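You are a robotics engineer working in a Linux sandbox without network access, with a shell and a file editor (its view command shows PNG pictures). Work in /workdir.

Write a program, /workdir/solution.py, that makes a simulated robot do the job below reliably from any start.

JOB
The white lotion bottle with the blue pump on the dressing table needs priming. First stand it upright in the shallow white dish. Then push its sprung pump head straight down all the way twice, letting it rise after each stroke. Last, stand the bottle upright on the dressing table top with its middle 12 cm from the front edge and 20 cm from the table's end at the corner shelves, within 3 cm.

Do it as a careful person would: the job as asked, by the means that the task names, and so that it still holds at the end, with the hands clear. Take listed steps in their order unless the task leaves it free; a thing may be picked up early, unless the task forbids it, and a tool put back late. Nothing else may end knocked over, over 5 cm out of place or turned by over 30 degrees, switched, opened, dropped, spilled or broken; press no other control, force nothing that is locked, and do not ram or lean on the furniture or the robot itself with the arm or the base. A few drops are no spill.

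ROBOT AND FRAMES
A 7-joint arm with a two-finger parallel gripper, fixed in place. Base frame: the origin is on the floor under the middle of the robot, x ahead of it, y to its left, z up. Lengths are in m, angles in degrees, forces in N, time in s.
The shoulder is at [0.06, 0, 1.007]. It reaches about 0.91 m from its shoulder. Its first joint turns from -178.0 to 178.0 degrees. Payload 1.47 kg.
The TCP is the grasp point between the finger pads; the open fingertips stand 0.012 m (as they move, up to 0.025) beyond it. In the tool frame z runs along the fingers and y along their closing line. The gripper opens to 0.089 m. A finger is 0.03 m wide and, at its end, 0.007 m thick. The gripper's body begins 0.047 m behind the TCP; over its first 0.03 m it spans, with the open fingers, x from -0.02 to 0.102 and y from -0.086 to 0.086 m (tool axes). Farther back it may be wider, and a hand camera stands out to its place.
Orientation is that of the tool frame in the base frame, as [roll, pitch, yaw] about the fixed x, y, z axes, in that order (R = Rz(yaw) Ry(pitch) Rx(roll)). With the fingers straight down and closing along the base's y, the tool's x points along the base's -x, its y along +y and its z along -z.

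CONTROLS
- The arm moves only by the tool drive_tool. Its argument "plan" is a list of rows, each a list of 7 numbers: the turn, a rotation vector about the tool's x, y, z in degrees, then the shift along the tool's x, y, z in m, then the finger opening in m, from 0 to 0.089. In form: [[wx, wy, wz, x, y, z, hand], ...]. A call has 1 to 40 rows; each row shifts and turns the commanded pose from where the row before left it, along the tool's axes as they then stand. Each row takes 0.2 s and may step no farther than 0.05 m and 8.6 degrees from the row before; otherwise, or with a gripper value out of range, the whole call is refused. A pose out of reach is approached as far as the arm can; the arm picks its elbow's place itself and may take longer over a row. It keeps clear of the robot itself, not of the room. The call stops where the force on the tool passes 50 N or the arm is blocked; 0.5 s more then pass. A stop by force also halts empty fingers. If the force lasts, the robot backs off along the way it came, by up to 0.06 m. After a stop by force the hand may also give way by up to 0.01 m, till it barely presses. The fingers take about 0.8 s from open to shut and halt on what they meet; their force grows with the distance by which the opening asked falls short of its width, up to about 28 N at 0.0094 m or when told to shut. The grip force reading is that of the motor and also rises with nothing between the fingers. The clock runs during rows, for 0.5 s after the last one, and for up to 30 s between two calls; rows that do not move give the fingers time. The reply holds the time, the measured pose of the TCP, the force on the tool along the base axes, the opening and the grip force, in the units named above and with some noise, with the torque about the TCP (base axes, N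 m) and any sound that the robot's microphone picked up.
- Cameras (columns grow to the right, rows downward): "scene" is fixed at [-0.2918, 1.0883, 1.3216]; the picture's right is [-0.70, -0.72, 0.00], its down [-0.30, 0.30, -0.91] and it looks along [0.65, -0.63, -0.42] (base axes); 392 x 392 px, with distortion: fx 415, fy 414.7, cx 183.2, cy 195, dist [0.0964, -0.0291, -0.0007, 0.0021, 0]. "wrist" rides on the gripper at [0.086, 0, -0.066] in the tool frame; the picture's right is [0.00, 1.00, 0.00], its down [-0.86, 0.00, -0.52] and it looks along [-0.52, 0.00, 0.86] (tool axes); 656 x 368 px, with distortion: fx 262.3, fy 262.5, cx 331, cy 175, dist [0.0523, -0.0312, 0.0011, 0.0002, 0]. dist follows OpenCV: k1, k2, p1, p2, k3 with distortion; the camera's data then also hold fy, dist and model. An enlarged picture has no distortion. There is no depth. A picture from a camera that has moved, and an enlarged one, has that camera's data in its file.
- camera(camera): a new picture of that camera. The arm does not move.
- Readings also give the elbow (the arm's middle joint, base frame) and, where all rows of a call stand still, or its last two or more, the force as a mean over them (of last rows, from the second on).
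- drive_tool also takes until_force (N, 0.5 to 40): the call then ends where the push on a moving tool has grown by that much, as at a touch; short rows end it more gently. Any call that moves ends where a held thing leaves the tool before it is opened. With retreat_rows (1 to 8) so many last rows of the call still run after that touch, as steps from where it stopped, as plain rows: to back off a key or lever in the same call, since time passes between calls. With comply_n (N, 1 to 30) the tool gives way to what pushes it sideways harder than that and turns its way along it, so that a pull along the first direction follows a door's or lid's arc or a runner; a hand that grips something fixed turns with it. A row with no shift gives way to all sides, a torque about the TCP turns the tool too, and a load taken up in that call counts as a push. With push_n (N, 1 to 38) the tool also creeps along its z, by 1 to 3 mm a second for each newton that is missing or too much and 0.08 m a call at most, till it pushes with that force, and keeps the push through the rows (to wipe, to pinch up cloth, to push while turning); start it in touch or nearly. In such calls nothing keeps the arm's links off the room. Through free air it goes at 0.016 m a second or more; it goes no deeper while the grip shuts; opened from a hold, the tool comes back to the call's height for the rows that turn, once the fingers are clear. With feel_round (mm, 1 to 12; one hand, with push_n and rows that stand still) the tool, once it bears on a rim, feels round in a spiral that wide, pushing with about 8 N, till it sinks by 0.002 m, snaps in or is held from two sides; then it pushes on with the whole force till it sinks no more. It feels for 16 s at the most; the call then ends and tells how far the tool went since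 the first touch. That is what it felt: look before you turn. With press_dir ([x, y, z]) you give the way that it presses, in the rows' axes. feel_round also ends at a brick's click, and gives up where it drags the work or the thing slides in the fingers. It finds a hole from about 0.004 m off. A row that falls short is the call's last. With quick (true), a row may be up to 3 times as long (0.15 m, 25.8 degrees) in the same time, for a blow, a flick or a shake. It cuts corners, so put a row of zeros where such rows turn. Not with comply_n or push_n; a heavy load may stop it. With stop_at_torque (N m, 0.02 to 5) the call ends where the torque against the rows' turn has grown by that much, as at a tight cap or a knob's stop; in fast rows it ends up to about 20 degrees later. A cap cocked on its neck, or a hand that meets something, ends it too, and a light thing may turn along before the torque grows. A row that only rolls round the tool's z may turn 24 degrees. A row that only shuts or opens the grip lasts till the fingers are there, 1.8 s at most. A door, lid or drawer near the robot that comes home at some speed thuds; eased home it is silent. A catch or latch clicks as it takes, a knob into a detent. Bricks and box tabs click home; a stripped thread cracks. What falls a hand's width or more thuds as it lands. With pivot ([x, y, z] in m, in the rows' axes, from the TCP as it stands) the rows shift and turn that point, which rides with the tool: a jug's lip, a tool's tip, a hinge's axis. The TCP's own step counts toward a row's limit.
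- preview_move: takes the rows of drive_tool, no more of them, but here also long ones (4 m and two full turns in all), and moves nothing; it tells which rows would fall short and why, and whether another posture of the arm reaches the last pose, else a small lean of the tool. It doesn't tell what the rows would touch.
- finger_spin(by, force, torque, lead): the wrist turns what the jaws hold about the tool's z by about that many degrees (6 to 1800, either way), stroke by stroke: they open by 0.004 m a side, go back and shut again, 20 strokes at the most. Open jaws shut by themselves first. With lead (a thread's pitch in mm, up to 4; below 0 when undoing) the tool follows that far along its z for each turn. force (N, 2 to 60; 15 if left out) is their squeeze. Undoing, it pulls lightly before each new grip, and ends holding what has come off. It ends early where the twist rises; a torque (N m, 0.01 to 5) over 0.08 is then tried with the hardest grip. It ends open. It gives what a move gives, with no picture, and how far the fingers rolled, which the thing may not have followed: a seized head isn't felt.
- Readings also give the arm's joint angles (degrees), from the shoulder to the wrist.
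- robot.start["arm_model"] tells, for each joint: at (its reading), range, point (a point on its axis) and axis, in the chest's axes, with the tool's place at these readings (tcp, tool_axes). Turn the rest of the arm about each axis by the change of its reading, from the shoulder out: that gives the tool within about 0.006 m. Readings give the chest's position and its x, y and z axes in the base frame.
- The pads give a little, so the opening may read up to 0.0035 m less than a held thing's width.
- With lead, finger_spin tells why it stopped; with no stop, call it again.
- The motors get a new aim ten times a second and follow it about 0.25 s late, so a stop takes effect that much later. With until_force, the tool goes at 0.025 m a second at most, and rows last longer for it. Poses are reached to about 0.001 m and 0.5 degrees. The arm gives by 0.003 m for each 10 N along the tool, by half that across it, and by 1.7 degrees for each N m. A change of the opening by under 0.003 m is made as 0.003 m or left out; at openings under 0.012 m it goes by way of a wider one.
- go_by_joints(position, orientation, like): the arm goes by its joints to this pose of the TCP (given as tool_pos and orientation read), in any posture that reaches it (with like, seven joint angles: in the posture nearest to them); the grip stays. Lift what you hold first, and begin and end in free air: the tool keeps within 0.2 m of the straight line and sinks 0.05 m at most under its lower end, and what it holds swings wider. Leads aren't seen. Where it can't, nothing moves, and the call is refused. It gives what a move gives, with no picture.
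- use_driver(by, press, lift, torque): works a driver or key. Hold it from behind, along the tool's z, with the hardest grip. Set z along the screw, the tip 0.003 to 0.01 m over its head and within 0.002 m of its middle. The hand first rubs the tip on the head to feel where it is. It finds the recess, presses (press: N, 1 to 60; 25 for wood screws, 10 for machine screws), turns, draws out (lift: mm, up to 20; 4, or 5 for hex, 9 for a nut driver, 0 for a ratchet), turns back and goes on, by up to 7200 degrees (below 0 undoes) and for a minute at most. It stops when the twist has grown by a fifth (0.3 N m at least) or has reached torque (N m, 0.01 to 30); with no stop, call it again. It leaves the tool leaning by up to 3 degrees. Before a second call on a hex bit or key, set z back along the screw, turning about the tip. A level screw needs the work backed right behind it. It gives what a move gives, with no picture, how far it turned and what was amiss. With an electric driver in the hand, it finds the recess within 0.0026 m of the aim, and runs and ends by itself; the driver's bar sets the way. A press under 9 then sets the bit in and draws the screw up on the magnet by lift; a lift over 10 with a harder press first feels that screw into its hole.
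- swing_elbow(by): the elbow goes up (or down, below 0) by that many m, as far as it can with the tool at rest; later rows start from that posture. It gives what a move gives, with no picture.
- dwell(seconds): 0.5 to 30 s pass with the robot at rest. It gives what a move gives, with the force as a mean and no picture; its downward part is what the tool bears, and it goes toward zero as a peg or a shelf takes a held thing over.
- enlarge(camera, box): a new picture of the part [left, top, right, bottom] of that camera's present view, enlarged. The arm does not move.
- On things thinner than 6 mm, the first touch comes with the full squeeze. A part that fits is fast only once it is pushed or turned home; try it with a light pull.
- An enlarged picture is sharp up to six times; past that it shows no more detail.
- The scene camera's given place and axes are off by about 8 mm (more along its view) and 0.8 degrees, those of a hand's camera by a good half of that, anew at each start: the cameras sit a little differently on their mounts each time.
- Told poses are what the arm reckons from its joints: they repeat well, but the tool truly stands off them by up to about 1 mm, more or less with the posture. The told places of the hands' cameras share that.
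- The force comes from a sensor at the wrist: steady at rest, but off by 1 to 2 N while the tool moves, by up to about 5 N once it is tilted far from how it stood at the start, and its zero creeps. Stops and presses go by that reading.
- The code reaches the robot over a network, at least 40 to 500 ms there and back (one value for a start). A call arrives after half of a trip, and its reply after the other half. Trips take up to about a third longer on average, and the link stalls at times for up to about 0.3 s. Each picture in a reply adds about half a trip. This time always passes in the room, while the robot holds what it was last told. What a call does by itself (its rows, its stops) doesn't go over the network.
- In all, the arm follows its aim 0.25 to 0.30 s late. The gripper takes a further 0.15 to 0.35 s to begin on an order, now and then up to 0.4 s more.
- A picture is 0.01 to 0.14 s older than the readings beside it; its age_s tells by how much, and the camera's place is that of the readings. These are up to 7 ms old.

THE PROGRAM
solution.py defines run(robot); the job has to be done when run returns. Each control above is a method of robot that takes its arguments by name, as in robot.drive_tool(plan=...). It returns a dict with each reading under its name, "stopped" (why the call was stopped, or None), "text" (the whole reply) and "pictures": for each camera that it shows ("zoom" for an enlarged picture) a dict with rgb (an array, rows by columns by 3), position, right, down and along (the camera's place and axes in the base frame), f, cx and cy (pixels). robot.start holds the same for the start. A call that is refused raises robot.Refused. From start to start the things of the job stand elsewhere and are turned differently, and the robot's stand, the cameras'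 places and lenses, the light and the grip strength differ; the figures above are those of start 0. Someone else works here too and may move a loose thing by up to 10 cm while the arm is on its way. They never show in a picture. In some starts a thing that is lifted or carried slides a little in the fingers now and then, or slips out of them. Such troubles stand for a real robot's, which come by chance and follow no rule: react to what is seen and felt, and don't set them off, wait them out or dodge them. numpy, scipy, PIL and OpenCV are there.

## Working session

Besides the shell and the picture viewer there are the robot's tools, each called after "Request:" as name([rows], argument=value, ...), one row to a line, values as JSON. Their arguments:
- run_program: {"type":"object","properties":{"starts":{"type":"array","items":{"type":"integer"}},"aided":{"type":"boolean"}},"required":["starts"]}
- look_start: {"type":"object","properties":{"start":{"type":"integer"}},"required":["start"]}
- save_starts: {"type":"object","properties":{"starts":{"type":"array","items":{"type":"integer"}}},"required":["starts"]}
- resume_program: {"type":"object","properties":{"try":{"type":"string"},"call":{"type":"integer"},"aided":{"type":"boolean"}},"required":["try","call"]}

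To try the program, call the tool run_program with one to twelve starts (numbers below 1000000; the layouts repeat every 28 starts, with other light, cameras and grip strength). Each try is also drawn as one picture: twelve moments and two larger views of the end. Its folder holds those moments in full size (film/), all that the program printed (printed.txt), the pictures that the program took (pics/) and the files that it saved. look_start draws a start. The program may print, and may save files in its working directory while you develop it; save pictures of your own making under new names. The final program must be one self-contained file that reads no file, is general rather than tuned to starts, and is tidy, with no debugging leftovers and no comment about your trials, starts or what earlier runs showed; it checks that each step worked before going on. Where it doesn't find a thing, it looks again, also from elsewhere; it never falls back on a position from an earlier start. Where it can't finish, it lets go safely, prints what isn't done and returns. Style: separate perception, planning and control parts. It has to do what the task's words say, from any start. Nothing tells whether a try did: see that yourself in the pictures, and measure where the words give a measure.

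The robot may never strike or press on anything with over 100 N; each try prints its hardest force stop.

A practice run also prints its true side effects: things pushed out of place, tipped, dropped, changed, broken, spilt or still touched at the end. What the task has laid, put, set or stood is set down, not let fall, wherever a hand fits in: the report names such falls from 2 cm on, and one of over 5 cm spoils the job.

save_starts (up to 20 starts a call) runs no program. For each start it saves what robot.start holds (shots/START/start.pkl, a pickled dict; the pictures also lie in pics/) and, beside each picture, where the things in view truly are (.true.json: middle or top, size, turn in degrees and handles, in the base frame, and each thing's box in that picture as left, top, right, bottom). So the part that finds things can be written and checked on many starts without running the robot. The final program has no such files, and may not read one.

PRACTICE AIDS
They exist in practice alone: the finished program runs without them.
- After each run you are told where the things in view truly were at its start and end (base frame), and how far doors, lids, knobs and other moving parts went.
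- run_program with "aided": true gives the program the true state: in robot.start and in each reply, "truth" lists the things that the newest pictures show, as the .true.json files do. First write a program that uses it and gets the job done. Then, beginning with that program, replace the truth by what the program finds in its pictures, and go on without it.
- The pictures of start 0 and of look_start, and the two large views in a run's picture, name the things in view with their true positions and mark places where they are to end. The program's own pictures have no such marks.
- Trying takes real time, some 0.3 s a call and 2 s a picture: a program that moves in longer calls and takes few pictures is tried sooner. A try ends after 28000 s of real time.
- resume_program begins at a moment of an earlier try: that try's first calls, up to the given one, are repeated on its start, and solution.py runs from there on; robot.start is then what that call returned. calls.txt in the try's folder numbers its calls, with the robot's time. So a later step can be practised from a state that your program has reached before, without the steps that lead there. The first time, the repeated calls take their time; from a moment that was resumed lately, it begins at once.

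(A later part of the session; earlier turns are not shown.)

```bash
cd /workdir && cat src/f_job.py dev/wrap.py dev/build.sh
```

```text
# ======================================================================================
# The job
# ======================================================================================

STEPS = ["stand the bottle in the dish", "first pump stroke", "second pump stroke", "stand the bottle at its place"]
TRIES = 7


class Job:
    def __init__(self, robot):
        self.arm = Arm(robot)
        self.scene = None
        self.grip = None          # the held bottle in the hand's frame, as last seen
        self.grip_seen = False    # False: the bottle has slid and the grip is a guess
        self.done = 0

    def work(self):
        self.survey()
        steps = [lambda: self.bring_bottle(to_dish=True), self.pump, self.pump, lambda: self.bring_bottle(to_dish=False)]
        for name, step in zip(STEPS, steps):
            step()
            self.done += 1
            print("Done:", name)

    def stand_clear(self):
        """After a failure: set down what is held and take the open hand back and up."""
        if self.grip is not None:
            self.put_down()
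        elif self.scene is not None:
            self.back_off()

    # ---- looking ----

    def survey(self):
        """Find the table, the dish and the bottle, and measure the camera's mount on them."""
        pictures, table = [], None
        for pose in sweep_poses():
            if pictures:
                self.arm.move(pose)
            else:
                self.arm.swing_to(pose)
            pictures.append(self.arm.picture())
            if len(pictures) > 1 and (table := find_table([View(picture) for picture in pictures])):
                break
        if table is None:
            raise Unfinished("the dressing table wasn't found")
        self.arm.move(overview_pose(table))
        pictures.append(self.arm.picture())
        high_pictures = list(pictures)
        self.scene = Scene(table, mount_from_fingers(pictures)[0])
        for picture in pictures:
            self.scene.see(picture)
        pictures += [self.look_for("dish"), self.look_for("bottle")]
        mount = fit_mount(pictures, table)
        rough, self.scene = self.scene, Scene(find_table([View(picture, mount) for picture in high_pictures]) or table, mount)
        self.scene.bottle, self.scene.dish = rough.bottle, rough.dish
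        for picture in pictures:
            self.scene.see(picture)

    def look_at(self, place):
        self.arm.move(look_pose(place), opening=OPEN)
        picture = self.arm.picture()
        return picture, self.scene.see(picture)

    def look_for(self, thing):
        """Look from one place after another till the thing is seen from near by; gives that picture."""
        for place in search_places(self.scene.table, self.scene.place_of(thing)):
            picture, seen = self.look_at(place)
            if seen[thing] is not None and gap(seen[thing], place) > 0.13:
                picture, seen = self.look_at(seen[thing])
            if seen[thing] is not None:
                return picture
        raise Unfinished(f"the {thing} wasn't found" + (" standing on the table" if thing == "bottle" else ""))

    def stands_at(self, to_dish):
        """Look whether the bottle stands upright where it should."""
        scene = self.scene
        view = scene.view(self.look_for("bottle"))
        upright = fit_bottle(view, scene.bottle, 0.003, 0.003, 2.0).lean < 4
        if not to_dish:
            off = gap(scene.bottle.foot, scene.table.point(PLACE_FROM_END, PLACE_FROM_FRONT))
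            return upright and off < 0.75 * PLACE_TOLERANCE and abs(scene.bottle.foot[2] - TABLE_Z) < 0.005
        middle, _, support = fit_dish(view, scene.bottle.foot, scene.bottle)
        return upright and support > GOOD_FIT and gap(middle, scene.bottle.foot) < 0.008

    # ---- moving the bottle ----

    def bring_bottle(self, to_dish):
        scene = self.scene
        for _ in range(TRIES):
            if to_dish or not scene.in_dish(scene.bottle.foot):
                self.look_for("dish")
            if not to_dish:
                self.look_at(scene.table.point(PLACE_FROM_END, PLACE_FROM_FRONT))
                if Ground(scene).final_place() is None:
                    self.look_for("dish")
                    continue
            if self.pick_up():
                ground, start = Ground(scene), scene.bottle.foot[:2]
                stops = ground.route_into_dish(start) if to_dish else ground.route(start, ground.final_place())
                self.carry([start] + stops, watch_dish=to_dish)
                self.put_down()
            if self.stands_at(to_dish):
                return
        raise Unfinished("the bottle couldn't be stood there")

    def pick_up(self):
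        """Close in on the bottle, looking again on the way, and grip it from the side."""
        arm, scene = self.arm, self.scene
        arm.move(look_pose(scene.bottle.foot), opening=OPEN)
        for back, height in ((0.14, 0.15), (0.075, 0.10)):
            for _ in range(3):
                expected = scene.bottle.foot
                arm.move(facing(expected, back, scene.floor_at(expected) + height))
                view = scene.view(arm.picture())
                bottle = fit_bottle(view, scene.bottle, 0.005, 0.003, 1.0, reaches=(10, 7, 5, 3, 2))
                bottle = bottle if bottle.support > 0.68 else find_bottle(view, scene.table)
                if bottle is not None:
                    scene.bottle = bottle
                if bottle is None or gap(bottle.foot, expected) > 0.03:
                    print("The bottle isn't where it was; looking again.")
                    self.back_off()
                    return False
                if gap(bottle.foot, expected) < 0.008:
                    break
        middle = scene.bottle.point(GRIP_HEIGHT)
        if gap(middle, SHOULDER) > REACH[1] + 0.03:
            raise Unfinished("the bottle is out of reach")
        if arm.move(facing(middle, GRIP_BACK, scene.floor_at(middle) + GRIP_HEIGHT), step=0.015):
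            arm.set_fingers(SHUT)
        if not arm.grips_bottle:
            print("The fingers didn't close on the bottle; looking again.")
            self.back_off()
            return False
        self.grip = arm.aim.grip_on(scene.bottle)
        self.check_grip()
        return True

    def check_grip(self):
        """See how the bottle now sits in the fingers; gives the view."""
        view = self.scene.view(self.arm.picture())
        expected = self.arm.aim.carry(self.grip)
        bottle = find_held_bottle(view, expected)
        if bottle is not None:
            self.grip = self.arm.aim.grip_on(bottle)
            if self.grip_seen and expected.foot[2] - bottle.foot[2] > 0.004:
                print(f"The bottle slid by {1000 * (expected.foot[2] - bottle.foot[2]):.0f} mm in the fingers.")
        elif self.grip_seen:
            print("The bottle has shifted in the fingers, and the camera can't tell how.")
            self.grip = Bottle(self.grip.point(-min(0.026, max(expected.foot[2] - TABLE_Z, 0))), self.grip.axis)
        self.grip_seen = bottle is not None
        return view

    @property
    def held(self):
        return self.arm.aim.carry(self.grip)

    def hover(self, place):
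        """Bring the bottle's foot straight up to carrying height, then over the place."""
        lifted, there = (holding(self.grip, at_height(spot, TABLE_Z + CARRY_HEIGHT)) for spot in (self.held.foot, place))
        poses = (lifted, there) if self.held.foot[2] < TABLE_Z + CARRY_HEIGHT - 0.002 else (there,)
        return self.arm.move(*poses, step=0.011, settle=1) and self.arm.grips_bottle

    def carry(self, stops, watch_dish):
        """Carry the bottle low from stop to stop, and give up at the first sign of trouble."""
        ground = Ground(self.scene)
        for stop in stops:
            if not self.hover(stop):
                return
            view = self.check_grip()
            over_something = ground.room_at(stop) < 0 and not self.scene.in_dish(stop)
            if not self.grip_seen or not grip_is_sound(self.grip):
                return
            if over_something and self.held.foot[2] < TABLE_Z + DISH_HEIGHT + 0.001:
                print("The bottle's foot may have touched something.")
                return
            if watch_dish and self.scene.dish_has_moved(view, self.held):
                print("The dish isn't where it was.")
                return

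    def put_down(self):
        """Stand the bottle here if it can stand here, else on the nearest free place, and let go."""
        arm, scene = self.arm, self.scene
        for attempt in range(3):
            if not arm.grips_bottle:
                print("The bottle has slipped out of the fingers.")
                break
            ground, place = Ground(scene), self.held.foot[:2]
            if attempt == 0 and scene.in_dish(place, 0.008):
                place = scene.dish
            elif ground.room_at(place) < 0:
                place = ground.nearest_free(place, 0.025)
                self.hover(place)
                self.check_grip()
            if self.lower(place):
                break
            print("The bottle met something above the surface; trying another place.")
            scene.taken[gap(scene.cells, place) < 0.02] = True
        scene.bottle = Bottle(at_height(self.held.foot, scene.floor_at(self.held.foot)), UP)
        self.grip, self.grip_seen = None, False
        self.back_off()

    def lower(self, place):
        """Lower the bottle till it bears; True if its foot is then down on the surface."""
        floor = self.scene.floor_at(place)
        above = holding(self.grip, at_height(place, self.held.foot[2]))
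        if self.held.foot[2] > floor + 0.003:
            self.arm.move(above, step=0.011)
        beyond = 0.016 if self.grip_seen else 0.04
        self.arm.touch_down(self.arm.aim.shifted((floor - beyond - self.held.foot[2]) * UP), 4.0)
        self.check_grip()
        return not self.grip_seen or self.held.foot[2] < floor + 0.0045

    def back_off(self):
        """Open the hand, draw it straight back and only then raise it."""
        arm = self.arm
        if arm.opening != OPEN:
            arm.set_fingers(OPEN)
        if arm.aim.position[2] < TABLE_Z + 0.26:
            ahead = outward(arm.aim.position)
            back = arm.aim.shifted(-np.clip(gap(arm.aim.position, SHOULDER) - 0.49, 0, 0.09) * ahead)
            arm.move(back, step=0.02)
            arm.move(facing(back.position + 0.1 * ahead, 0.14, TABLE_Z + 0.27))

    # ---- pumping ----

    def pump(self):
        """One full stroke with the shut fingertips, after which the head has to rise again."""
        for extra in (0.0, 6.0, 12.0):
            depth = self.press(extra)
            print(f"The pump was pressed {1000 * depth:.0f} mm deep.")
            if not self.stands_at(to_dish=True):
                self.bring_bottle(to_dish=True)
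            self.wait_for_head()
            if depth > PUMP_TRAVEL - 0.0005:
                return
        raise Unfinished("the pump doesn't go all the way down")

    def press(self, extra):
        """Press the pump till it bottoms and lift off again; gives how deep the fingertips got."""
        arm, bottle = self.arm, self.scene.bottle
        touch = pressing(bottle, 0).position[2]
        arm.set_fingers(SHUT)
        arm.move(pressing(bottle, -0.025), pressing(bottle, -0.008), step=0.025, settle=3)
        unloaded = arm.lift_force
        arm.move(pressing(bottle, 0.015), step=0.004, settle=2, loaded=True)
        force, depth = arm.lift_force - unloaded, touch - arm.measured.position[2]
        bottomed = False
        if force > 0.7:
            bottomed = arm.touch_down(pressing(bottle, 0.075), float(np.clip(bottoming_force(force, depth) + extra - force, 4, 38)))
        # The stop leaves the commanded pose at the deepest point reached; off the pump, the hand follows it again.
        rise = 0.035 if bottomed or force <= 0.7 else 0.095
        arm.move(arm.aim.shifted(rise * UP), step=0.012, settle=2)
        return touch - (arm.measured.position[2] - rise) if bottomed else 0.0

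    def wait_for_head(self):
        """Look whether the pump's head is back at its full height."""
        for _ in range(4):
            view = self.scene.view(self.arm.picture())
            if view.sample(view.blue, view.project(self.scene.bottle.point(PUMP_TOP - 0.004)[None]))[0] > 0.5:
                return
            self.arm.robot.dwell(seconds=2)
        raise Unfinished("the pump's head doesn't rise")


def run(robot):
    job = Job(robot)
    try:
        job.work()
    except (Unfinished, robot.Refused) as trouble:
        print(f"Stopped: {trouble}. Not done: {'; '.join(STEPS[job.done:])}.")
        job.stand_clear()


# ---------------- DEV ONLY
import pickle as _pk, builtins as _bi
_run = run
_log = open('log.txt', 'w')
def print(*a):
    _bi.print(*a); _bi.print('>>>', *a, file=_log, flush=True)
def _p(*a): _bi.print(*a, file=_log, flush=True)
np.set_printoptions(precision=4, suppress=True, linewidth=200)
class _R:
    def __init__(s, r): s.r = r; s.start = r.start; s.Refused = r.Refused; s.n = 0
    def __getattr__(s, k):
        f = getattr(s.r, k)
        def g(**kw):
            r = f(**kw); s.n += 1
            if 'tool_pos' in r:
                _p(s.n, k, len(kw.get('plan', [])), 't', r['t'], r['tool_pos'], r['orientation'], 'F', r['contact_force'], 'w', r['grip_width'], r['grip_force'], 'q', r['joint angles'], (r['stopped'] or '')[:150], [l for l in r['text'].split('\n') if 'sound' in l or 'hear' in l or 'thud' in l])
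            else:
                _p(s.n, k, [(t['name'][-6:], t.get('centre'), t.get('tilt')) for t in r.get('truth', []) if t['name'].startswith(('body', 'trinket')) and 'tilt' in t])
            return r
        return g
def _trace(owner, name, show):
    f = owner[name] if isinstance(owner, dict) else getattr(owner, name)
    def g(*a, **k):
        r = f(*a, **k); _p('   ', name, show(r, *a)); return r
    if isinstance(owner, dict): owner[name] = g
    else: setattr(owner, name, g)
_b = lambda b: None if b is None else (b.point(0.0885), round(b.lean, 1), round(b.support, 2))
_trace(globals(), 'find_held_bottle', lambda r, *a: _b(r))
_trace(globals(), 'fit_mount', lambda r, *a: r)
_trace(globals(), 'bottoming_force', lambda r, *a: (r, a))
_trace(Scene, 'see', lambda r, s, p: (_b(s.bottle) if r['bottle'] is not None else None, r['dish']))
_trace(Scene, 'dish_has_moved', lambda r, s, v, b: (r, [np.round(x, 4) for x in fit_dish(v, s.dish, b)]))
_trace(Job, 'stands_at', lambda r, s, *a: (r, s.scene.table.point(0.2, 0.12)))
_trace(Job, 'pick_up', lambda r, s, *a: (r, _b(s.scene.bottle)))
def run(robot): _run(_R(robot))
cd /workdir; cat src/a_head.py src/b_core.py src/c_find.py src/d_plan.py src/e_ctrl.py src/f_job.py | cat -s | python3 -c "
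import sys,re
s=sys.stdin.read()
s=re.sub(r'\n\n(?=(@dataclass\n|class |def |# =====+\n# ))','\n\n\n',s)
sys.stdout.write(s)" > dev/clean.py
if [ "$1" = dev ]; then cat dev/clean.py dev/wrap.py > solution.py; else cp dev/clean.py solution.py; fi
python3 -c "import ast;ast.parse(open('/workdir/solution.py').read())"
```

Request:
run_program(starts=[1,2,3], aided=true)

```text
start 1: the program ran to its end; ended at 123 s after 102 calls; force stops 0; side effects: none; picture: runs/010_start1/film.png
truly, at the start (base frame, m): body lotion pump bottle middle [0.737, 0.347, 0.823], turned 109.0 degrees; trinket dish middle [0.635, 0.629, 0.747], turned 125.0 degrees; body lotion pump bottle pump middle [0.741, 0.338, 0.933], slid to -0.0 (shut 0.0, open 0.013); dressing table top top [0.594, 0.538, 0.735], turned -45.0 degrees
truly, at the end (base frame, m): body lotion pump bottle middle [0.366, 0.647, 0.823], turned 146.0 degrees; trinket dish middle [0.636, 0.629, 0.747], turned 125.0 degrees; body lotion pump bottle pump middle [0.374, 0.642, 0.933], slid to -0.0 (shut 0.0, open 0.013); dressing table top top [0.594, 0.538, 0.735], turned -45.0 degrees; makeup brush middle [0.418, 0.713, 0.751], turned -20.0 degrees
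truly, parts that move: body lotion pump bottle pump slides from 0 (shut) to 13 (open) mm: -0 at the start, -0 to 3.7 on the way, -0 at the end; top drawer slides from 0 (shut) to 410 (open) mm: 0 at the start, 0 to 0 on the way, 0 at the end; brush drawer slides from 0 (shut) to 410 (open) mm: 0 at the start, 0 to 0 on the way, 0 at the end
Done: stand the bottle in the dish
The pump was pressed 16 mm deep.
Done: first pump stroke
The pump was pressed 17 mm deep.
Done: second pump stroke
The bottle slid by 5 mm in the fingers.
Done: stand the bottle at its place

start 2: the program ran to its end; ended at 187 s after 120 calls; force stops 0; side effects: none; picture: runs/010_start2/film.png
truly, at the start (base frame, m): body lotion pump bottle middle [0.7, 0.357, 0.823], turned 43.0 degrees; trinket dish middle [0.65, 0.626, 0.747], turned -12.0 degrees; body lotion pump bottle pump middle [0.693, 0.35, 0.933], slid to -0.0 (shut 0.0, open 0.013); dressing table top top [0.629, 0.502, 0.735], turned -45.0 degrees
truly, at the end (base frame, m): body lotion pump bottle middle [0.4, 0.614, 0.823], turned 70.0 degrees; trinket dish middle [0.65, 0.626, 0.747], turned -12.0 degrees; body lotion pump bottle pump middle [0.396, 0.604, 0.933], slid to -0.0 (shut 0.0, open 0.013); dressing table top top [0.629, 0.502, 0.735], turned -45.0 degrees; makeup brush middle [0.407, 0.724, 0.751], turned -20.0 degrees
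truly, parts that move: body lotion pump bottle pump slides from 0 (shut) to 13 (open) mm: -0 at the start, -0 to 3.6 on the way, -0 at the end; top drawer slides from 0 (shut) to 410 (open) mm: 0 at the start, 0 to 0 on the way, 0 at the end; brush drawer slides from 0 (shut) to 410 (open) mm: 0 at the start, 0 to 0 on the way, 0 at the end
The bottle slid by 31 mm in the fingers.
Done: stand the bottle in the dish
The pump was pressed 17 mm deep.
Done: first pump stroke
The pump was pressed 17 mm deep.
Done: second pump stroke
The bottle slid by 6 mm in the fingers.
Done: stand the bottle at its place

start 3: the program ran to its end; ended at 128 s after 98 calls; force stops 0; side effects: none; picture: runs/010_start3/film.png
truly, at the start (base frame, m): body lotion pump bottle middle [0.689, 0.366, 0.823], turned 137.0 degrees; trinket dish middle [0.637, 0.47, 0.747], turned 50.0 degrees; body lotion pump bottle pump middle [0.696, 0.36, 0.933], slid to -0.0 (shut 0.0, open 0.013); dressing table top top [0.594, 0.537, 0.735], turned -45.0 degrees
truly, at the end (base frame, m): body lotion pump bottle middle [0.362, 0.644, 0.823], turned 168.0 degrees; trinket dish middle [0.637, 0.47, 0.747], turned 50.0 degrees; body lotion pump bottle pump middle [0.372, 0.642, 0.933], slid to -0.0 (shut 0.0, open 0.013); dressing table top top [0.594, 0.537, 0.735], turned -45.0 degrees; makeup brush middle [0.488, 0.643, 0.751], turned -20.0 degrees
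truly, parts that move: body lotion pump bottle pump slides from 0 (shut) to 13 (open) mm: -0 at the start, -0 to 4.6 on the way, -0 at the end
Done: stand the bottle in the dish
The pump was pressed 16 mm deep.
Done: first pump stroke
The pump was pressed 16 mm deep.
Done: second pump stroke
Done: stand the bottle at its place
```

```bash
cd /workdir && cut -c1-230 runs/010_start1/log.txt | sed -n 1,200p
```

```text
1 go_by_joints 0 t 3.2 [0.4546, 0.1432, 1.1349] [179.7, -75.0, 20.6] F [0.4, 0.0, 1.1] w 0.0888 0.2 q [24.0, -43.7, -0.1, 168.0, 10.8, -19.6, -9.4]  []
2 camera [('bottle', [0.737, 0.347, 0.823], 0), ('t dish', [0.635, 0.629, 0.747], 0)]
3 drive_tool 8 t 5.6 [0.3001, 0.3442, 1.1351] [179.7, -75.0, 55.3] F [0.2, -0.9, 0.2] w 0.0888 0.0 q [56.7, -43.7, 0.4, 168.1, 5.3, -19.4, -4.3]  []
4 camera [('bottle', [0.737, 0.347, 0.823], 0), ('t dish', [0.635, 0.629, 0.747], 0)]
5 drive_tool 1 t 6.8 [0.3245, 0.3439, 1.1147] [-180.0, -70.1, 52.8] F [0.4, -1.1, 0.4] w 0.0888 0.0 q [54.5, -39.7, -0.3, 165.7, 5.4, -16.1, -4.9]  []
6 camera [('bottle', [0.737, 0.347, 0.823], 0), ('t dish', [0.635, 0.629, 0.747], 0)]
    see ((array([0.7394, 0.347 , 0.822 ]), np.float64(0.4), np.float64(0.95)), array([0.6387, 0.6284]))
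    see ((array([0.737 , 0.3464, 0.8227]), np.float64(0.2), np.float64(0.93)), array([0.6369, 0.628 ]))
    see ((array([0.7368, 0.3469, 0.8227]), np.float64(0.2), np.float64(0.93)), array([0.6368, 0.6282]))
7 drive_tool 9 t 10.2 [0.5291, 0.5105, 1.0052] [179.9, -74.9, 47.6] F [0.4, -0.7, 0.5] w 0.0888 0.1 q [54.3, 28.2, -8.8, 119.0, -3.0, -42.0, 6.0]  []
8 camera [('bottle', [0.737, 0.347, 0.823], 0), ('t dish', [0.635, 0.629, 0.747], 0)]
    see (None, array([0.6367, 0.629 ]))
9 drive_tool 8 t 12.5 [0.5938, 0.2738, 1.0044] [-179.8, -75.0, 26.9] F [0.2, -0.2, 0.7] w 0.0888 0.1 q [44.6, 16.5, -19.6, 139.8, -3.4, -50.7, 7.2]  []
10 camera [('bottle', [0.737, 0.347, 0.823], 0), ('t dish', [0.635, 0.629, 0.747], 0)]
    see ((array([0.7387, 0.347 , 0.8225]), np.float64(0.5), np.float64(0.99)), array([0.6388, 0.6283]))
    fit_mount [-0.     -0.0009 -0.0029 -0.0019  0.0023 -0.0012]
    see ((array([0.7383, 0.347 , 0.8223]), np.float64(0.5), np.float64(0.95)), array([0.6367, 0.6281]))
    see ((array([0.7361, 0.3464, 0.8245]), np.float64(0.1), np.float64(0.93)), array([0.6367, 0.6282]))
    see ((array([0.737 , 0.347 , 0.8235]), np.float64(0.3), np.float64(0.93)), array([0.6364, 0.6285]))
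    see (None, array([0.6363, 0.6285]))
    see ((array([0.7378, 0.3466, 0.8231]), np.float64(0.5), np.float64(0.99)), array([0.6372, 0.6279]))
11 drive_tool 8 t 17.0 [0.5287, 0.5102, 1.0054] [-180.0, -75.0, 47.2] F [0.6, -1.1, 0.5] w 0.0888 0.1 q [55.7, 28.3, -10.5, 119.1, -2.9, -42.2, 6.8]  []
12 camera [('bottle', [0.737, 0.347, 0.823], 0), ('t dish', [0.635, 0.629, 0.747], 0)]
    see (None, array([0.6363, 0.6284]))
13 drive_tool 8 t 19.4 [0.5946, 0.2731, 1.0053] [-179.5, -75.1, 26.7] F [0.5, -0.2, 1.0] w 0.0888 0.1 q [42.8, 16.5, -17.9, 139.7, -3.8, -50.8, 6.9]  []
14 drive_tool 4 t 20.8 [0.6126, 0.2826, 0.8847] [-179.6, -75.2, 26.9] F [0.5, -0.5, 0.9] w 0.0888 0.1 q [41.4, 41.2, -16.9, 130.4, -1.8, -65.5, 11.9]  []
15 camera [('bottle', [0.737, 0.347, 0.823], 0), ('t dish', [0.635, 0.629, 0.747], 0)]
16 drive_tool 3 t 22.1 [0.6705, 0.3127, 0.8351] [-179.4, -75.2, 26.7] F [0.5, -0.2, 0.9] w 0.0888 0.1 q [38.6, 55.2, -14.9, 111.6, -0.6, -60.9, 12.9]  []
17 camera [('bottle', [0.737, 0.347, 0.823], 0), ('t dish', [0.635, 0.629, 0.747], 0)]
18 drive_tool 5 t 23.8 [0.7331, 0.3457, 0.8217] [-179.6, -75.1, 26.9] F [0.7, -0.2, 1.2] w 0.0888 0.0 q [36.1, 64.5, -13.8, 91.9, -0.8, -50.6, 13.3]  []
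19 drive_tool 1 t 25.8 [0.7334, 0.3454, 0.822] [-179.4, -75.1, 26.7] F [0.8, -0.1, 1.0] w 0.0708 27.7 q [36.0, 64.4, -13.8, 91.9, -0.8, -50.6, 13.3]  []
20 camera [('bottle', [0.737, 0.348, 0.824], 0), ('t dish', [0.635, 0.629, 0.747], 0)]
    find_held_bottle (array([0.7378, 0.3479, 0.823 ]), np.float64(0.3), np.float64(0.91))
    pick_up (True, (array([0.7372, 0.3472, 0.8225]), np.float64(0.5), np.float64(0.99)))
21 drive_tool 7 t 27.9 [0.7324, 0.3443, 0.8599] [-179.5, -74.7, 26.6] F [0.7, -0.1, -3.3] w 0.0708 28.5 q [36.2, 57.9, -13.9, 96.3, -2.2, -48.2, 13.3]  []
22 camera [('bottle', [0.736, 0.347, 0.861], 0), ('t dish', [0.635, 0.629, 0.747], 0)]
    find_held_bottle (array([0.7368, 0.3473, 0.8608]), np.float64(0.1), np.float64(0.84))
    dish_has_moved (np.False_, [array([0.6367, 0.6281]), np.float64(0.3417), np.float64(1.0)])
23 drive_tool 6 t 29.9 [0.7256, 0.3989, 0.8596] [-179.3, -74.7, 30.2] F [0.6, -0.4, -3.3] w 0.0708 27.5 q [39.5, 60.6, -14.0, 90.2, -2.4, -44.8, 14.1]  []
24 camera [('bottle', [0.729, 0.402, 0.861], 1), ('t dish', [0.635, 0.629, 0.747], 0)]
    find_held_bottle (array([0.7298, 0.4019, 0.8602]), np.float64(0.1), np.float64(0.86))
    dish_has_moved (np.False_, [array([0.6366, 0.6279]), np.float64(0.5917), np.float64(1.0)])
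25 drive_tool 6 t 31.8 [0.7115, 0.4481, 0.8596] [-179.1, -74.9, 33.7] F [0.3, -0.5, -3.5] w 0.0708 27.8 q [41.7, 62.8, -12.5, 85.4, -2.5, -42.5, 13.1]  []
26 camera [('bottle', [0.715, 0.451, 0.861], 0), ('t dish', [0.635, 0.629, 0.747], 0)]
    find_held_bottle (array([0.7156, 0.4515, 0.8604]), np.float64(0.0), np.float64(0.86))
    dish_has_moved (np.False_, [array([0.6361, 0.6286]), np.float64(0.9333), np.float64(1.0)])
27 drive_tool 7 t 34.0 [0.6986, 0.5039, 0.8596] [-179.4, -74.6, 37.5] F [0.6, -0.5, -3.6] w 0.0708 28.1 q [44.1, 66.1, -11.1, 77.7, -2.1, -38.1, 12.0]  []
28 camera [('bottle', [0.702, 0.507, 0.861], 1), ('t dish', [0.635, 0.629, 0.747], 0)]
    find_held_bottle (array([0.7025, 0.5076, 0.8605]), np.float64(0.2), np.float64(0.88))
    dish_has_moved (np.False_, [array([0.6366, 0.6296]), np.float64(0.4833), np.float64(1.0)])
29 drive_tool 4 t 35.5 [0.6903, 0.5255, 0.8598] [-179.5, -75.0, 39.0] F [0.3, -0.5, -3.4] w 0.0708 27.8 q [45.3, 67.6, -10.7, 74.9, -1.6, -37.1, 11.4]  []
30 camera [('bottle', [0.693, 0.529, 0.861], 0), ('t dish', [0.635, 0.629, 0.747], 0)]
    find_held_bottle (array([0.6941, 0.5294, 0.8609]), np.float64(0.2), np.float64(0.88))
    dish_has_moved (np.False_, [array([0.6366, 0.6297]), np.float64(0.4167), np.float64(0.96)])
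31 drive_tool 5 t 37.2 [0.6731, 0.5551, 0.859] [-179.4, -74.9, 41.7] F [0.4, -0.6, -3.7] w 0.0708 27.7 q [46.6, 68.8, -9.5, 72.2, -2.7, -35.7, 11.2]  []
32 camera [('bottle', [0.676, 0.559, 0.86], 0), ('t dish', [0.635, 0.629, 0.747], 0)]
    find_held_bottle (array([0.6766, 0.5591, 0.8598]), np.float64(0.1), np.float64(0.86))
    dish_has_moved (np.False_, [array([0.6366, 0.6297]), np.float64(0.2333), np.float64(0.9643)])
33 drive_tool 4 t 38.9 [0.6615, 0.5743, 0.8605] [-178.3, -75.1, 42.1] F [0.5, -0.7, -3.4] w 0.0708 27.9 q [47.7, 69.7, -9.0, 70.2, -2.5, -34.9, 10.9]  []
34 camera [('bottle', [0.665, 0.578, 0.862], 0), ('t dish', [0.635, 0.629, 0.747], 0)]
    find_held_bottle (array([0.6652, 0.5782, 0.8609]), np.float64(0.3), np.float64(0.84))
    dish_has_moved (np.False_, [array([0.6363, 0.6284]), np.float64(0.0333), np.float64(0.0)])
35 drive_tool 3 t 40.2 [0.6509, 0.5924, 0.8594] [-178.6, -74.9, 43.6] F [0.5, -0.7, -3.7] w 0.0708 27.7 q [48.9, 70.7, -8.8, 68.1, -2.1, -33.5, 10.4]  []
36 camera [('bottle', [0.654, 0.596, 0.861], 0), ('t dish', [0.635, 0.629, 0.747], 0)]
    find_held_bottle (array([0.6543, 0.5965, 0.8602]), np.float64(0.1), np.float64(0.86))
    dish_has_moved (np.False_, [array([0.6363, 0.6284]), np.float64(0.0), np.float64(0.0)])
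37 drive_tool 3 t 41.5 [0.6426, 0.6082, 0.8597] [-178.6, -74.8, 44.7] F [0.3, -0.8, -3.6] w 0.0708 27.8 q [49.7, 71.8, -8.3, 65.6, -2.2, -32.1, 10.2]  []
38 camera [('bottle', [0.646, 0.612, 0.861], 0), ('t dish', [0.635, 0.629, 0.747], 0)]
    find_held_bottle (array([0.6459, 0.6122, 0.8603]), np.float64(0.2), np.float64(0.91))
    dish_has_moved (np.False_, [array([0.6363, 0.6284]), np.float64(0.025), np.float64(0.0)])
39 drive_tool 3 t 42.9 [0.6321, 0.6244, 0.8604] [-179.2, -74.9, 46.6] F [0.3, -0.8, -3.6] w 0.0708 27.9 q [50.7, 72.8, -8.0, 63.4, -2.2, -31.0, 9.8]  []
40 camera [('bottle', [0.635, 0.628, 0.862], 0), ('t dish', [0.635, 0.629, 0.747], 0)]
    find_held_bottle (array([0.6356, 0.6285, 0.861 ]), np.float64(0.0), np.float64(0.92))
    dish_has_moved (np.False_, [array([0.6363, 0.6284]), np.float64(0.0583), np.float64(0.0)])
41 drive_tool 1 t 43.8 [0.6333, 0.624, 0.8601] [-179.2, -74.8, 46.6] F [0.3, -0.6, -3.6] w 0.0708 27.0 q [50.5, 73.0, -8.0, 63.1, -2.4, -30.8, 9.8]  []
42 drive_tool 16 t 47.1 [0.6334, 0.6243, 0.8299] [-179.5, -75.1, 46.8] F [0.0, -0.9, -1.3] w 0.0708 28.1 q [50.5, 78.6, -8.1, 58.1, -1.2, -31.6, 9.2] stopped in row 14: the force on the tool changed by as much as was asked; the co
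43 camera [('bottle', [0.636, 0.628, 0.832], 0), ('t dish', [0.635, 0.629, 0.747], 0)]
    find_held_bottle (array([0.6367, 0.6287, 0.8308]), np.float64(0.3), np.float64(0.9))
44 drive_tool 1 t 48.6 [0.6334, 0.6244, 0.83] [-179.5, -75.1, 46.9] F [0.1, -0.8, 0.6] w 0.0888 0.1 q [50.5, 78.6, -8.1, 58.0, -1.2, -31.6, 9.2]  []
45 drive_tool 5 t 50.2 [0.5724, 0.5575, 0.8309] [-179.5, -75.2, 46.9] F [0.0, -0.7, 0.6] w 0.0888 0.0 q [53.0, 62.5, -8.4, 92.8, -0.3, -50.1, 8.0]  []
46 drive_tool 6 t 52.2 [0.5446, 0.5288, 1.006] [179.6, -74.8, 47.6] F [0.2, -0.4, 0.6] w 0.0888 0.0 q [54.0, 31.4, -8.6, 113.2, -2.7, -39.2, 6.2]  []
47 drive_tool 1 t 53.0 [0.5284, 0.5112, 1.0065] [179.6, -74.9, 47.7] F [0.3, -0.5, 0.6] w 0.0888 0.0 q [54.5, 28.1, -8.8, 119.0, -2.3, -41.8, 5.5]  []
48 camera [('bottle', [0.636, 0.628, 0.831], 0), ('t dish', [0.635, 0.629, 0.747], 0)]
    see ((array([0.6366, 0.6276, 0.8311]), np.float64(0.4), np.float64(0.91)), array([0.6356, 0.628 ]))
    stands_at (np.True_, array([0.3668, 0.6478]))
>>> Done: stand the bottle in the dish
49 drive_tool 1 t 55.1 [0.5286, 0.511, 1.0059] [179.7, -74.8, 47.9] F [0.2, -0.5, 0.5] w 0.0 20.2 q [54.0, 28.1, -8.5, 119.0, -3.2, -41.8, 5.9]  []
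50 drive_tool 11 t 57.9 [0.622, 0.6125, 0.9772] [179.7, -74.8, 47.9] F [0.3, -0.7, 0.6] w 0.0 20.2 q [49.8, 53.5, -5.3, 78.5, -4.5, -26.8, 7.8]  []
51 drive_tool 8 t 60.1 [0.6217, 0.612, 0.9645] [179.6, -75.9, 48.1] F [-0.2, -0.9, 8.5] w 0.0 22.0 q [50.0, 55.6, -5.5, 77.9, -3.9, -29.4, 7.5]  []
    bottoming_force (33.24555555555585, (7.9, np.float64(0.0044999999999999485)))
52 drive_tool 21 t 64.0 [0.6212, 0.6125, 0.9626] [178.8, -80.6, 48.9] F [-0.4, -2.0, 9.2] w 0.0 21.8 q [50.3, 58.8, -5.9, 76.1, -2.2, -35.5, 6.5] stopped in row 17: the force on the tool changed by as much as was asked; the comman
53 drive_tool 5 t 65.6 [0.622, 0.6124, 0.9876] [179.4, -79.5, 48.3] F [0.1, -0.8, 0.7] w 0.0 20.1 q [49.9, 55.0, -5.4, 77.6, -3.1, -32.1, 6.7]  []
>>> The pump was pressed 16 mm deep.
54 drive_tool 5 t 67.2 [0.5275, 0.5093, 1.0052] [179.4, -74.9, 48.2] F [0.5, -0.5, 0.4] w 0.0888 0.0 q [52.3, 27.8, -6.4, 119.5, -2.5, -42.1, 4.3]  []
55 camera [('bottle', [0.636, 0.628, 0.831], 0), ('t dish', [0.635, 0.629, 0.747], 0)]
    see ((array([0.6371, 0.6279, 0.831 ]), np.float64(0.3), np.float64(0.91)), array([0.6358, 0.628 ]))
    stands_at (np.True_, array([0.3668, 0.6478]))
56 camera [('bottle', [0.636, 0.628, 0.831], 0), ('t dish', [0.635, 0.629, 0.747], 0)]
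>>> Done: first pump stroke
57 drive_tool 1 t 69.4 [0.528, 0.5094, 1.0055] [179.4, -74.8, 48.2] F [0.4, -0.6, 0.6] w 0.0 20.4 q [52.2, 27.8, -6.3, 119.4, -2.6, -42.0, 4.4]  []
58 drive_tool 11 t 72.2 [0.623, 0.6127, 0.9764] [179.4, -74.8, 48.2] F [0.4, -0.6, 0.4] w 0.0 20.5 q [49.0, 53.7, -3.8, 78.1, -3.5, -26.7, 5.7]  []
59 drive_tool 8 t 74.4 [0.6228, 0.6124, 0.9638] [179.5, -76.0, 48.2] F [-0.6, -0.8, 9.5] w 0.0 22.0 q [49.1, 55.9, -3.9, 77.5, -3.1, -29.4, 5.5]  []
    bottoming_force (33.16250000000008, (9.1, np.float64(0.005199999999999982)))
60 drive_tool 21 t 78.2 [0.6231, 0.6128, 0.9624] [178.4, -80.7, 49.3] F [-0.9, -1.9, 9.6] w 0.0 21.6 q [49.3, 59.2, -4.1, 75.5, -1.9, -35.3, 4.7] stopped in row 16: the force on the tool changed by as much as was asked; the comman
61 drive_tool 5 t 79.8 [0.6228, 0.6129, 0.9874] [178.9, -79.6, 48.8] F [0.4, -0.7, 0.6] w 0.0 20.3 q [49.1, 55.2, -3.8, 77.2, -2.4, -32.0, 4.7]  []
>>> The pump was pressed 17 mm deep.
62 drive_tool 5 t 81.5 [0.5288, 0.5097, 1.0049] [179.6, -74.8, 48.0] F [0.1, -0.7, 0.4] w 0.0888 0.1 q [50.7, 27.9, -4.4, 119.2, -1.9, -41.9, 3.1]  []
63 camera [('bottle', [0.637, 0.628, 0.831], 0), ('t dish', [0.635, 0.629, 0.747], 0)]
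    see ((array([0.6373, 0.6284, 0.8307]), np.float64(0.2), np.float64(0.92)), array([0.6357, 0.6281]))
    stands_at (np.True_, array([0.3668, 0.6478]))
64 camera [('bottle', [0.637, 0.628, 0.831], 0), ('t dish', [0.635, 0.629, 0.747], 0)]
>>> Done: second pump stroke
65 drive_tool 7 t 84.7 [0.299, 0.5032, 1.006] [179.6, -74.8, 65.0] F [0.0, -1.1, 0.2] w 0.0888 0.0 q [60.0, 9.6, 5.0, 148.8, 0.8, -53.1, -1.3]  []
66 camera [('bottle', [0.637, 0.628, 0.831], 0), ('t dish', [0.635, 0.629, 0.747], 0)]
    see ((array([0.6341, 0.6267, 0.8328]), np.float64(0.6), np.float64(0.92)), array([0.6358, 0.6279]))
67 drive_tool 7 t 87.7 [0.5252, 0.5091, 1.0054] [179.6, -74.7, 48.0] F [0.1, -0.7, 0.4] w 0.0888 0.1 q [51.3, 27.4, -4.8, 119.9, -1.7, -41.9, 3.1]  []
68 drive_tool 4 t 89.3 [0.5376, 0.5235, 0.8932] [179.6, -74.7, 48.0] F [0.1, -0.5, 0.5] w 0.0888 0.2 q [50.3, 46.3, -3.6, 111.2, -0.6, -52.2, 2.8]  []
69 camera [('bottle', [0.637, 0.628, 0.831], 0), ('t dish', [0.635, 0.629, 0.747], 0)]
70 drive_tool 3 t 90.6 [0.5856, 0.5725, 0.8428] [179.5, -74.7, 48.1] F [-0.3, -0.8, 0.3] w 0.0888 0.0 q [49.2, 62.5, -3.0, 88.2, -0.7, -45.4, 3.0]  []
71 camera [('bottle', [0.637, 0.628, 0.831], 0), ('t dish', [0.635, 0.629, 0.747], 0)]
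72 drive_tool 5 t 92.5 [0.6332, 0.6247, 0.83] [179.6, -74.7, 48.1] F [0.1, -0.9, 0.5] w 0.0888 0.0 q [48.2, 78.0, -2.4, 58.5, -1.0, -31.1, 3.1]  []
73 drive_tool 1 t 95.2 [0.6338, 0.6252, 0.8299] [179.5, -74.6, 48.1] F [-1.4, -1.5, 0.4] w 0.0708 27.4 q [48.2, 78.2, -2.4, 58.0, -1.1, -30.8, 3.1]  []
74 camera [('bottle', [0.637, 0.629, 0.832], 0), ('t dish', [0.636, 0.629, 0.747], 0)]
    find_held_bottle (array([0.6375, 0.6298, 0.8311]), np.float64(0.2), np.float64(0.91))
    pick_up (True, (array([0.6369, 0.6285, 0.8303]), np.float64(0.1), np.float64(0.86)))
75 drive_tool 6 t 97.1 [0.6335, 0.6239, 0.8587] [179.5, -74.6, 48.1] F [0.2, -0.6, -3.8] w 0.0708 27.4 q [48.1, 72.8, -2.2, 63.1, -1.4, -30.6, 3.1]  []
76 camera [('bottle', [0.637, 0.628, 0.86], 0), ('t dish', [0.636, 0.629, 0.747], 0)]
    find_held_bottle (array([0.6371, 0.6286, 0.8596]), np.float64(0.2), np.float64(0.91))
77 drive_tool 3 t 98.4 [0.6218, 0.6243, 0.8592] [-179.2, -74.3, 47.2] F [0.3, -1.0, -3.7] w 0.0708 27.8 q [48.9, 70.6, -2.2, 67.2, -0.7, -32.0, 2.9]  []
78 camera [('bottle', [0.625, 0.628, 0.861], 1), ('t dish', [0.636, 0.629, 0.747], 0)]
    find_held_bottle (array([0.6251, 0.6283, 0.8601]), np.float64(0.3), np.float64(0.91))
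79 drive_tool 4 t 100.0 [0.5995, 0.6175, 0.8602] [178.9, -74.4, 49.8] F [0.4, -0.7, -3.8] w 0.0708 27.7 q [50.3, 66.6, -2.6, 75.4, 0.0, -36.4, 2.2]  []
80 camera [('bottle', [0.603, 0.622, 0.862], 0), ('t dish', [0.636, 0.629, 0.747], 0)]
    find_held_bottle (array([0.6032, 0.622 , 0.861 ]), np.float64(0.3), np.float64(0.9))
81 drive_tool 4 t 101.5 [0.5796, 0.6104, 0.8595] [-179.0, -74.3, 48.5] F [0.5, -0.8, -3.9] w 0.0708 27.6 q [50.7, 63.4, -2.0, 82.1, -0.4, -39.9, 2.3]  []
82 camera [('bottle', [0.582, 0.615, 0.861], 1), ('t dish', [0.636, 0.629, 0.747], 0)]
    find_held_bottle (array([0.5829, 0.615 , 0.8604]), np.float64(0.3), np.float64(0.87))
83 drive_tool 4 t 103.0 [0.5569, 0.6027, 0.8601] [179.3, -74.5, 51.0] F [0.1, -0.7, -3.7] w 0.0708 27.9 q [53.3, 60.4, -4.4, 88.8, -0.5, -43.6, 4.1]  []
84 camera [('bottle', [0.56, 0.607, 0.861], 0), ('t dish', [0.636, 0.629, 0.747], 0)]
    find_held_bottle (array([0.5606, 0.6075, 0.8607]), np.float64(0.2), np.float64(0.91))
85 drive_tool 3 t 104.3 [0.5358, 0.5961, 0.8593] [-179.7, -74.7, 51.0] F [0.3, -0.9, -3.7] w 0.0708 27.3 q [54.1, 58.0, -4.0, 94.2, -0.3, -46.9, 3.8]  []
86 camera [('bottle', [0.539, 0.6, 0.861], 0), ('t dish', [0.636, 0.629, 0.747], 0)]
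    find_held_bottle (array([0.5392, 0.6007, 0.8602]), np.float64(0.3), np.float64(0.91))
87 drive_tool 7 t 106.5 [0.4806, 0.5896, 0.8602] [180.0, -74.3, 54.3] F [0.2, -0.8, -4.0] w 0.0708 27.9 q [56.7, 52.9, -2.9, 105.0, 0.0, -52.3, 2.4]  []
88 camera [('bottle', [0.483, 0.594, 0.862], 0), ('t dish', [0.636, 0.629, 0.747], 0)]
    find_held_bottle (array([0.4835, 0.5945, 0.8611]), np.float64(0.1), np.float64(0.9))
89 drive_tool 6 t 108.4 [0.4353, 0.6069, 0.8601] [-179.7, -74.4, 57.9] F [0.0, -1.0, -3.9] w 0.0708 28.0 q [59.3, 51.8, -1.4, 107.7, -0.2, -53.9, 1.3]  []
90 camera [('bottle', [0.437, 0.611, 0.861], 0), ('t dish', [0.636, 0.629, 0.747], 0)]
    find_held_bottle (array([0.4379, 0.6121, 0.8608]), np.float64(0.1), np.float64(0.89))
91 drive_tool 6 t 110.3 [0.3898, 0.632, 0.86] [-179.4, -74.1, 61.9] F [0.3, -1.0, -4.0] w 0.0708 27.6 q [62.2, 51.6, 0.3, 107.9, 0.0, -53.6, -0.1]  []
92 camera [('bottle', [0.392, 0.637, 0.856], 0), ('t dish', [0.636, 0.629, 0.747], 0)]
    find_held_bottle (array([0.3923, 0.6371, 0.8554]), np.float64(0.2), np.float64(0.9))
>>> The bottle slid by 5 mm in the fingers.
93 drive_tool 6 t 112.2 [0.3639, 0.6426, 0.865] [179.3, -74.1, 65.0] F [0.2, -1.2, -4.2] w 0.0708 27.2 q [64.2, 50.5, 1.0, 108.9, 1.0, -53.5, -1.3]  []
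94 camera [('bottle', [0.366, 0.647, 0.861], 0), ('t dish', [0.636, 0.629, 0.747], 0)]
    find_held_bottle (array([0.3661, 0.648 , 0.8601]), np.float64(0.3), np.float64(0.87))
95 drive_tool 1 t 113.1 [0.3638, 0.6428, 0.865] [-179.0, -73.9, 64.0] F [0.0, -1.2, -4.1] w 0.0708 27.7 q [63.5, 50.4, 1.3, 108.9, -0.4, -53.2, -0.6]  []
96 drive_tool 18 t 116.8 [0.3648, 0.6424, 0.8279] [-179.4, -74.2, 64.3] F [0.2, -0.7, -2.5] w 0.0708 27.9 q [63.4, 56.7, 1.4, 105.4, -0.5, -56.3, -0.9] stopped in row 15: the force on the tool changed by as much as was asked; the 
97 camera [('bottle', [0.367, 0.647, 0.824], 0), ('t dish', [0.636, 0.629, 0.747], 0)]
    find_held_bottle (array([0.367 , 0.6478, 0.8231]), np.float64(0.2), np.float64(0.91))
98 drive_tool 1 t 118.3 [0.3648, 0.6424, 0.8279] [-179.4, -74.2, 64.3] F [0.1, -1.0, 0.2] w 0.0888 0.0 q [63.4, 56.7, 1.5, 105.4, -0.5, -56.2, -0.9]  []
99 drive_tool 5 t 119.9 [0.3257, 0.5613, 0.8284] [-179.4, -74.2, 64.2] F [0.1, -1.1, 0.3] w 0.0888 0.0 q [62.8, 49.5, 2.0, 125.7, -0.4, -69.4, -1.4]  []
100 drive_tool 6 t 121.7 [0.3084, 0.5252, 1.005] [-178.9, -74.9, 63.3] F [0.0, -1.9, 0.1] w 0.0888 0.0 q [61.2, 13.1, 4.1, 143.8, 1.1, -51.9, -1.1]  []
101 drive_tool 1 t 122.5 [0.2974, 0.5042, 1.0052] [-178.9, -75.0, 63.3] F [0.1, -1.2, 0.3] w 0.0888 0.0 q [61.0, 10.0, 4.3, 148.7, 1.2, -53.8, -0.9]  []
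102 camera [('bottle', [0.366, 0.647, 0.823], 0), ('t dish', [0.636, 0.629, 0.747], 0)]
    see ((array([0.3669, 0.6464, 0.8236]), np.float64(0.4), np.float64(0.99)), array([0.6373, 0.6282]))
    stands_at (np.True_, array([0.3668, 0.6478]))
>>> Done: stand the bottle at its place
```

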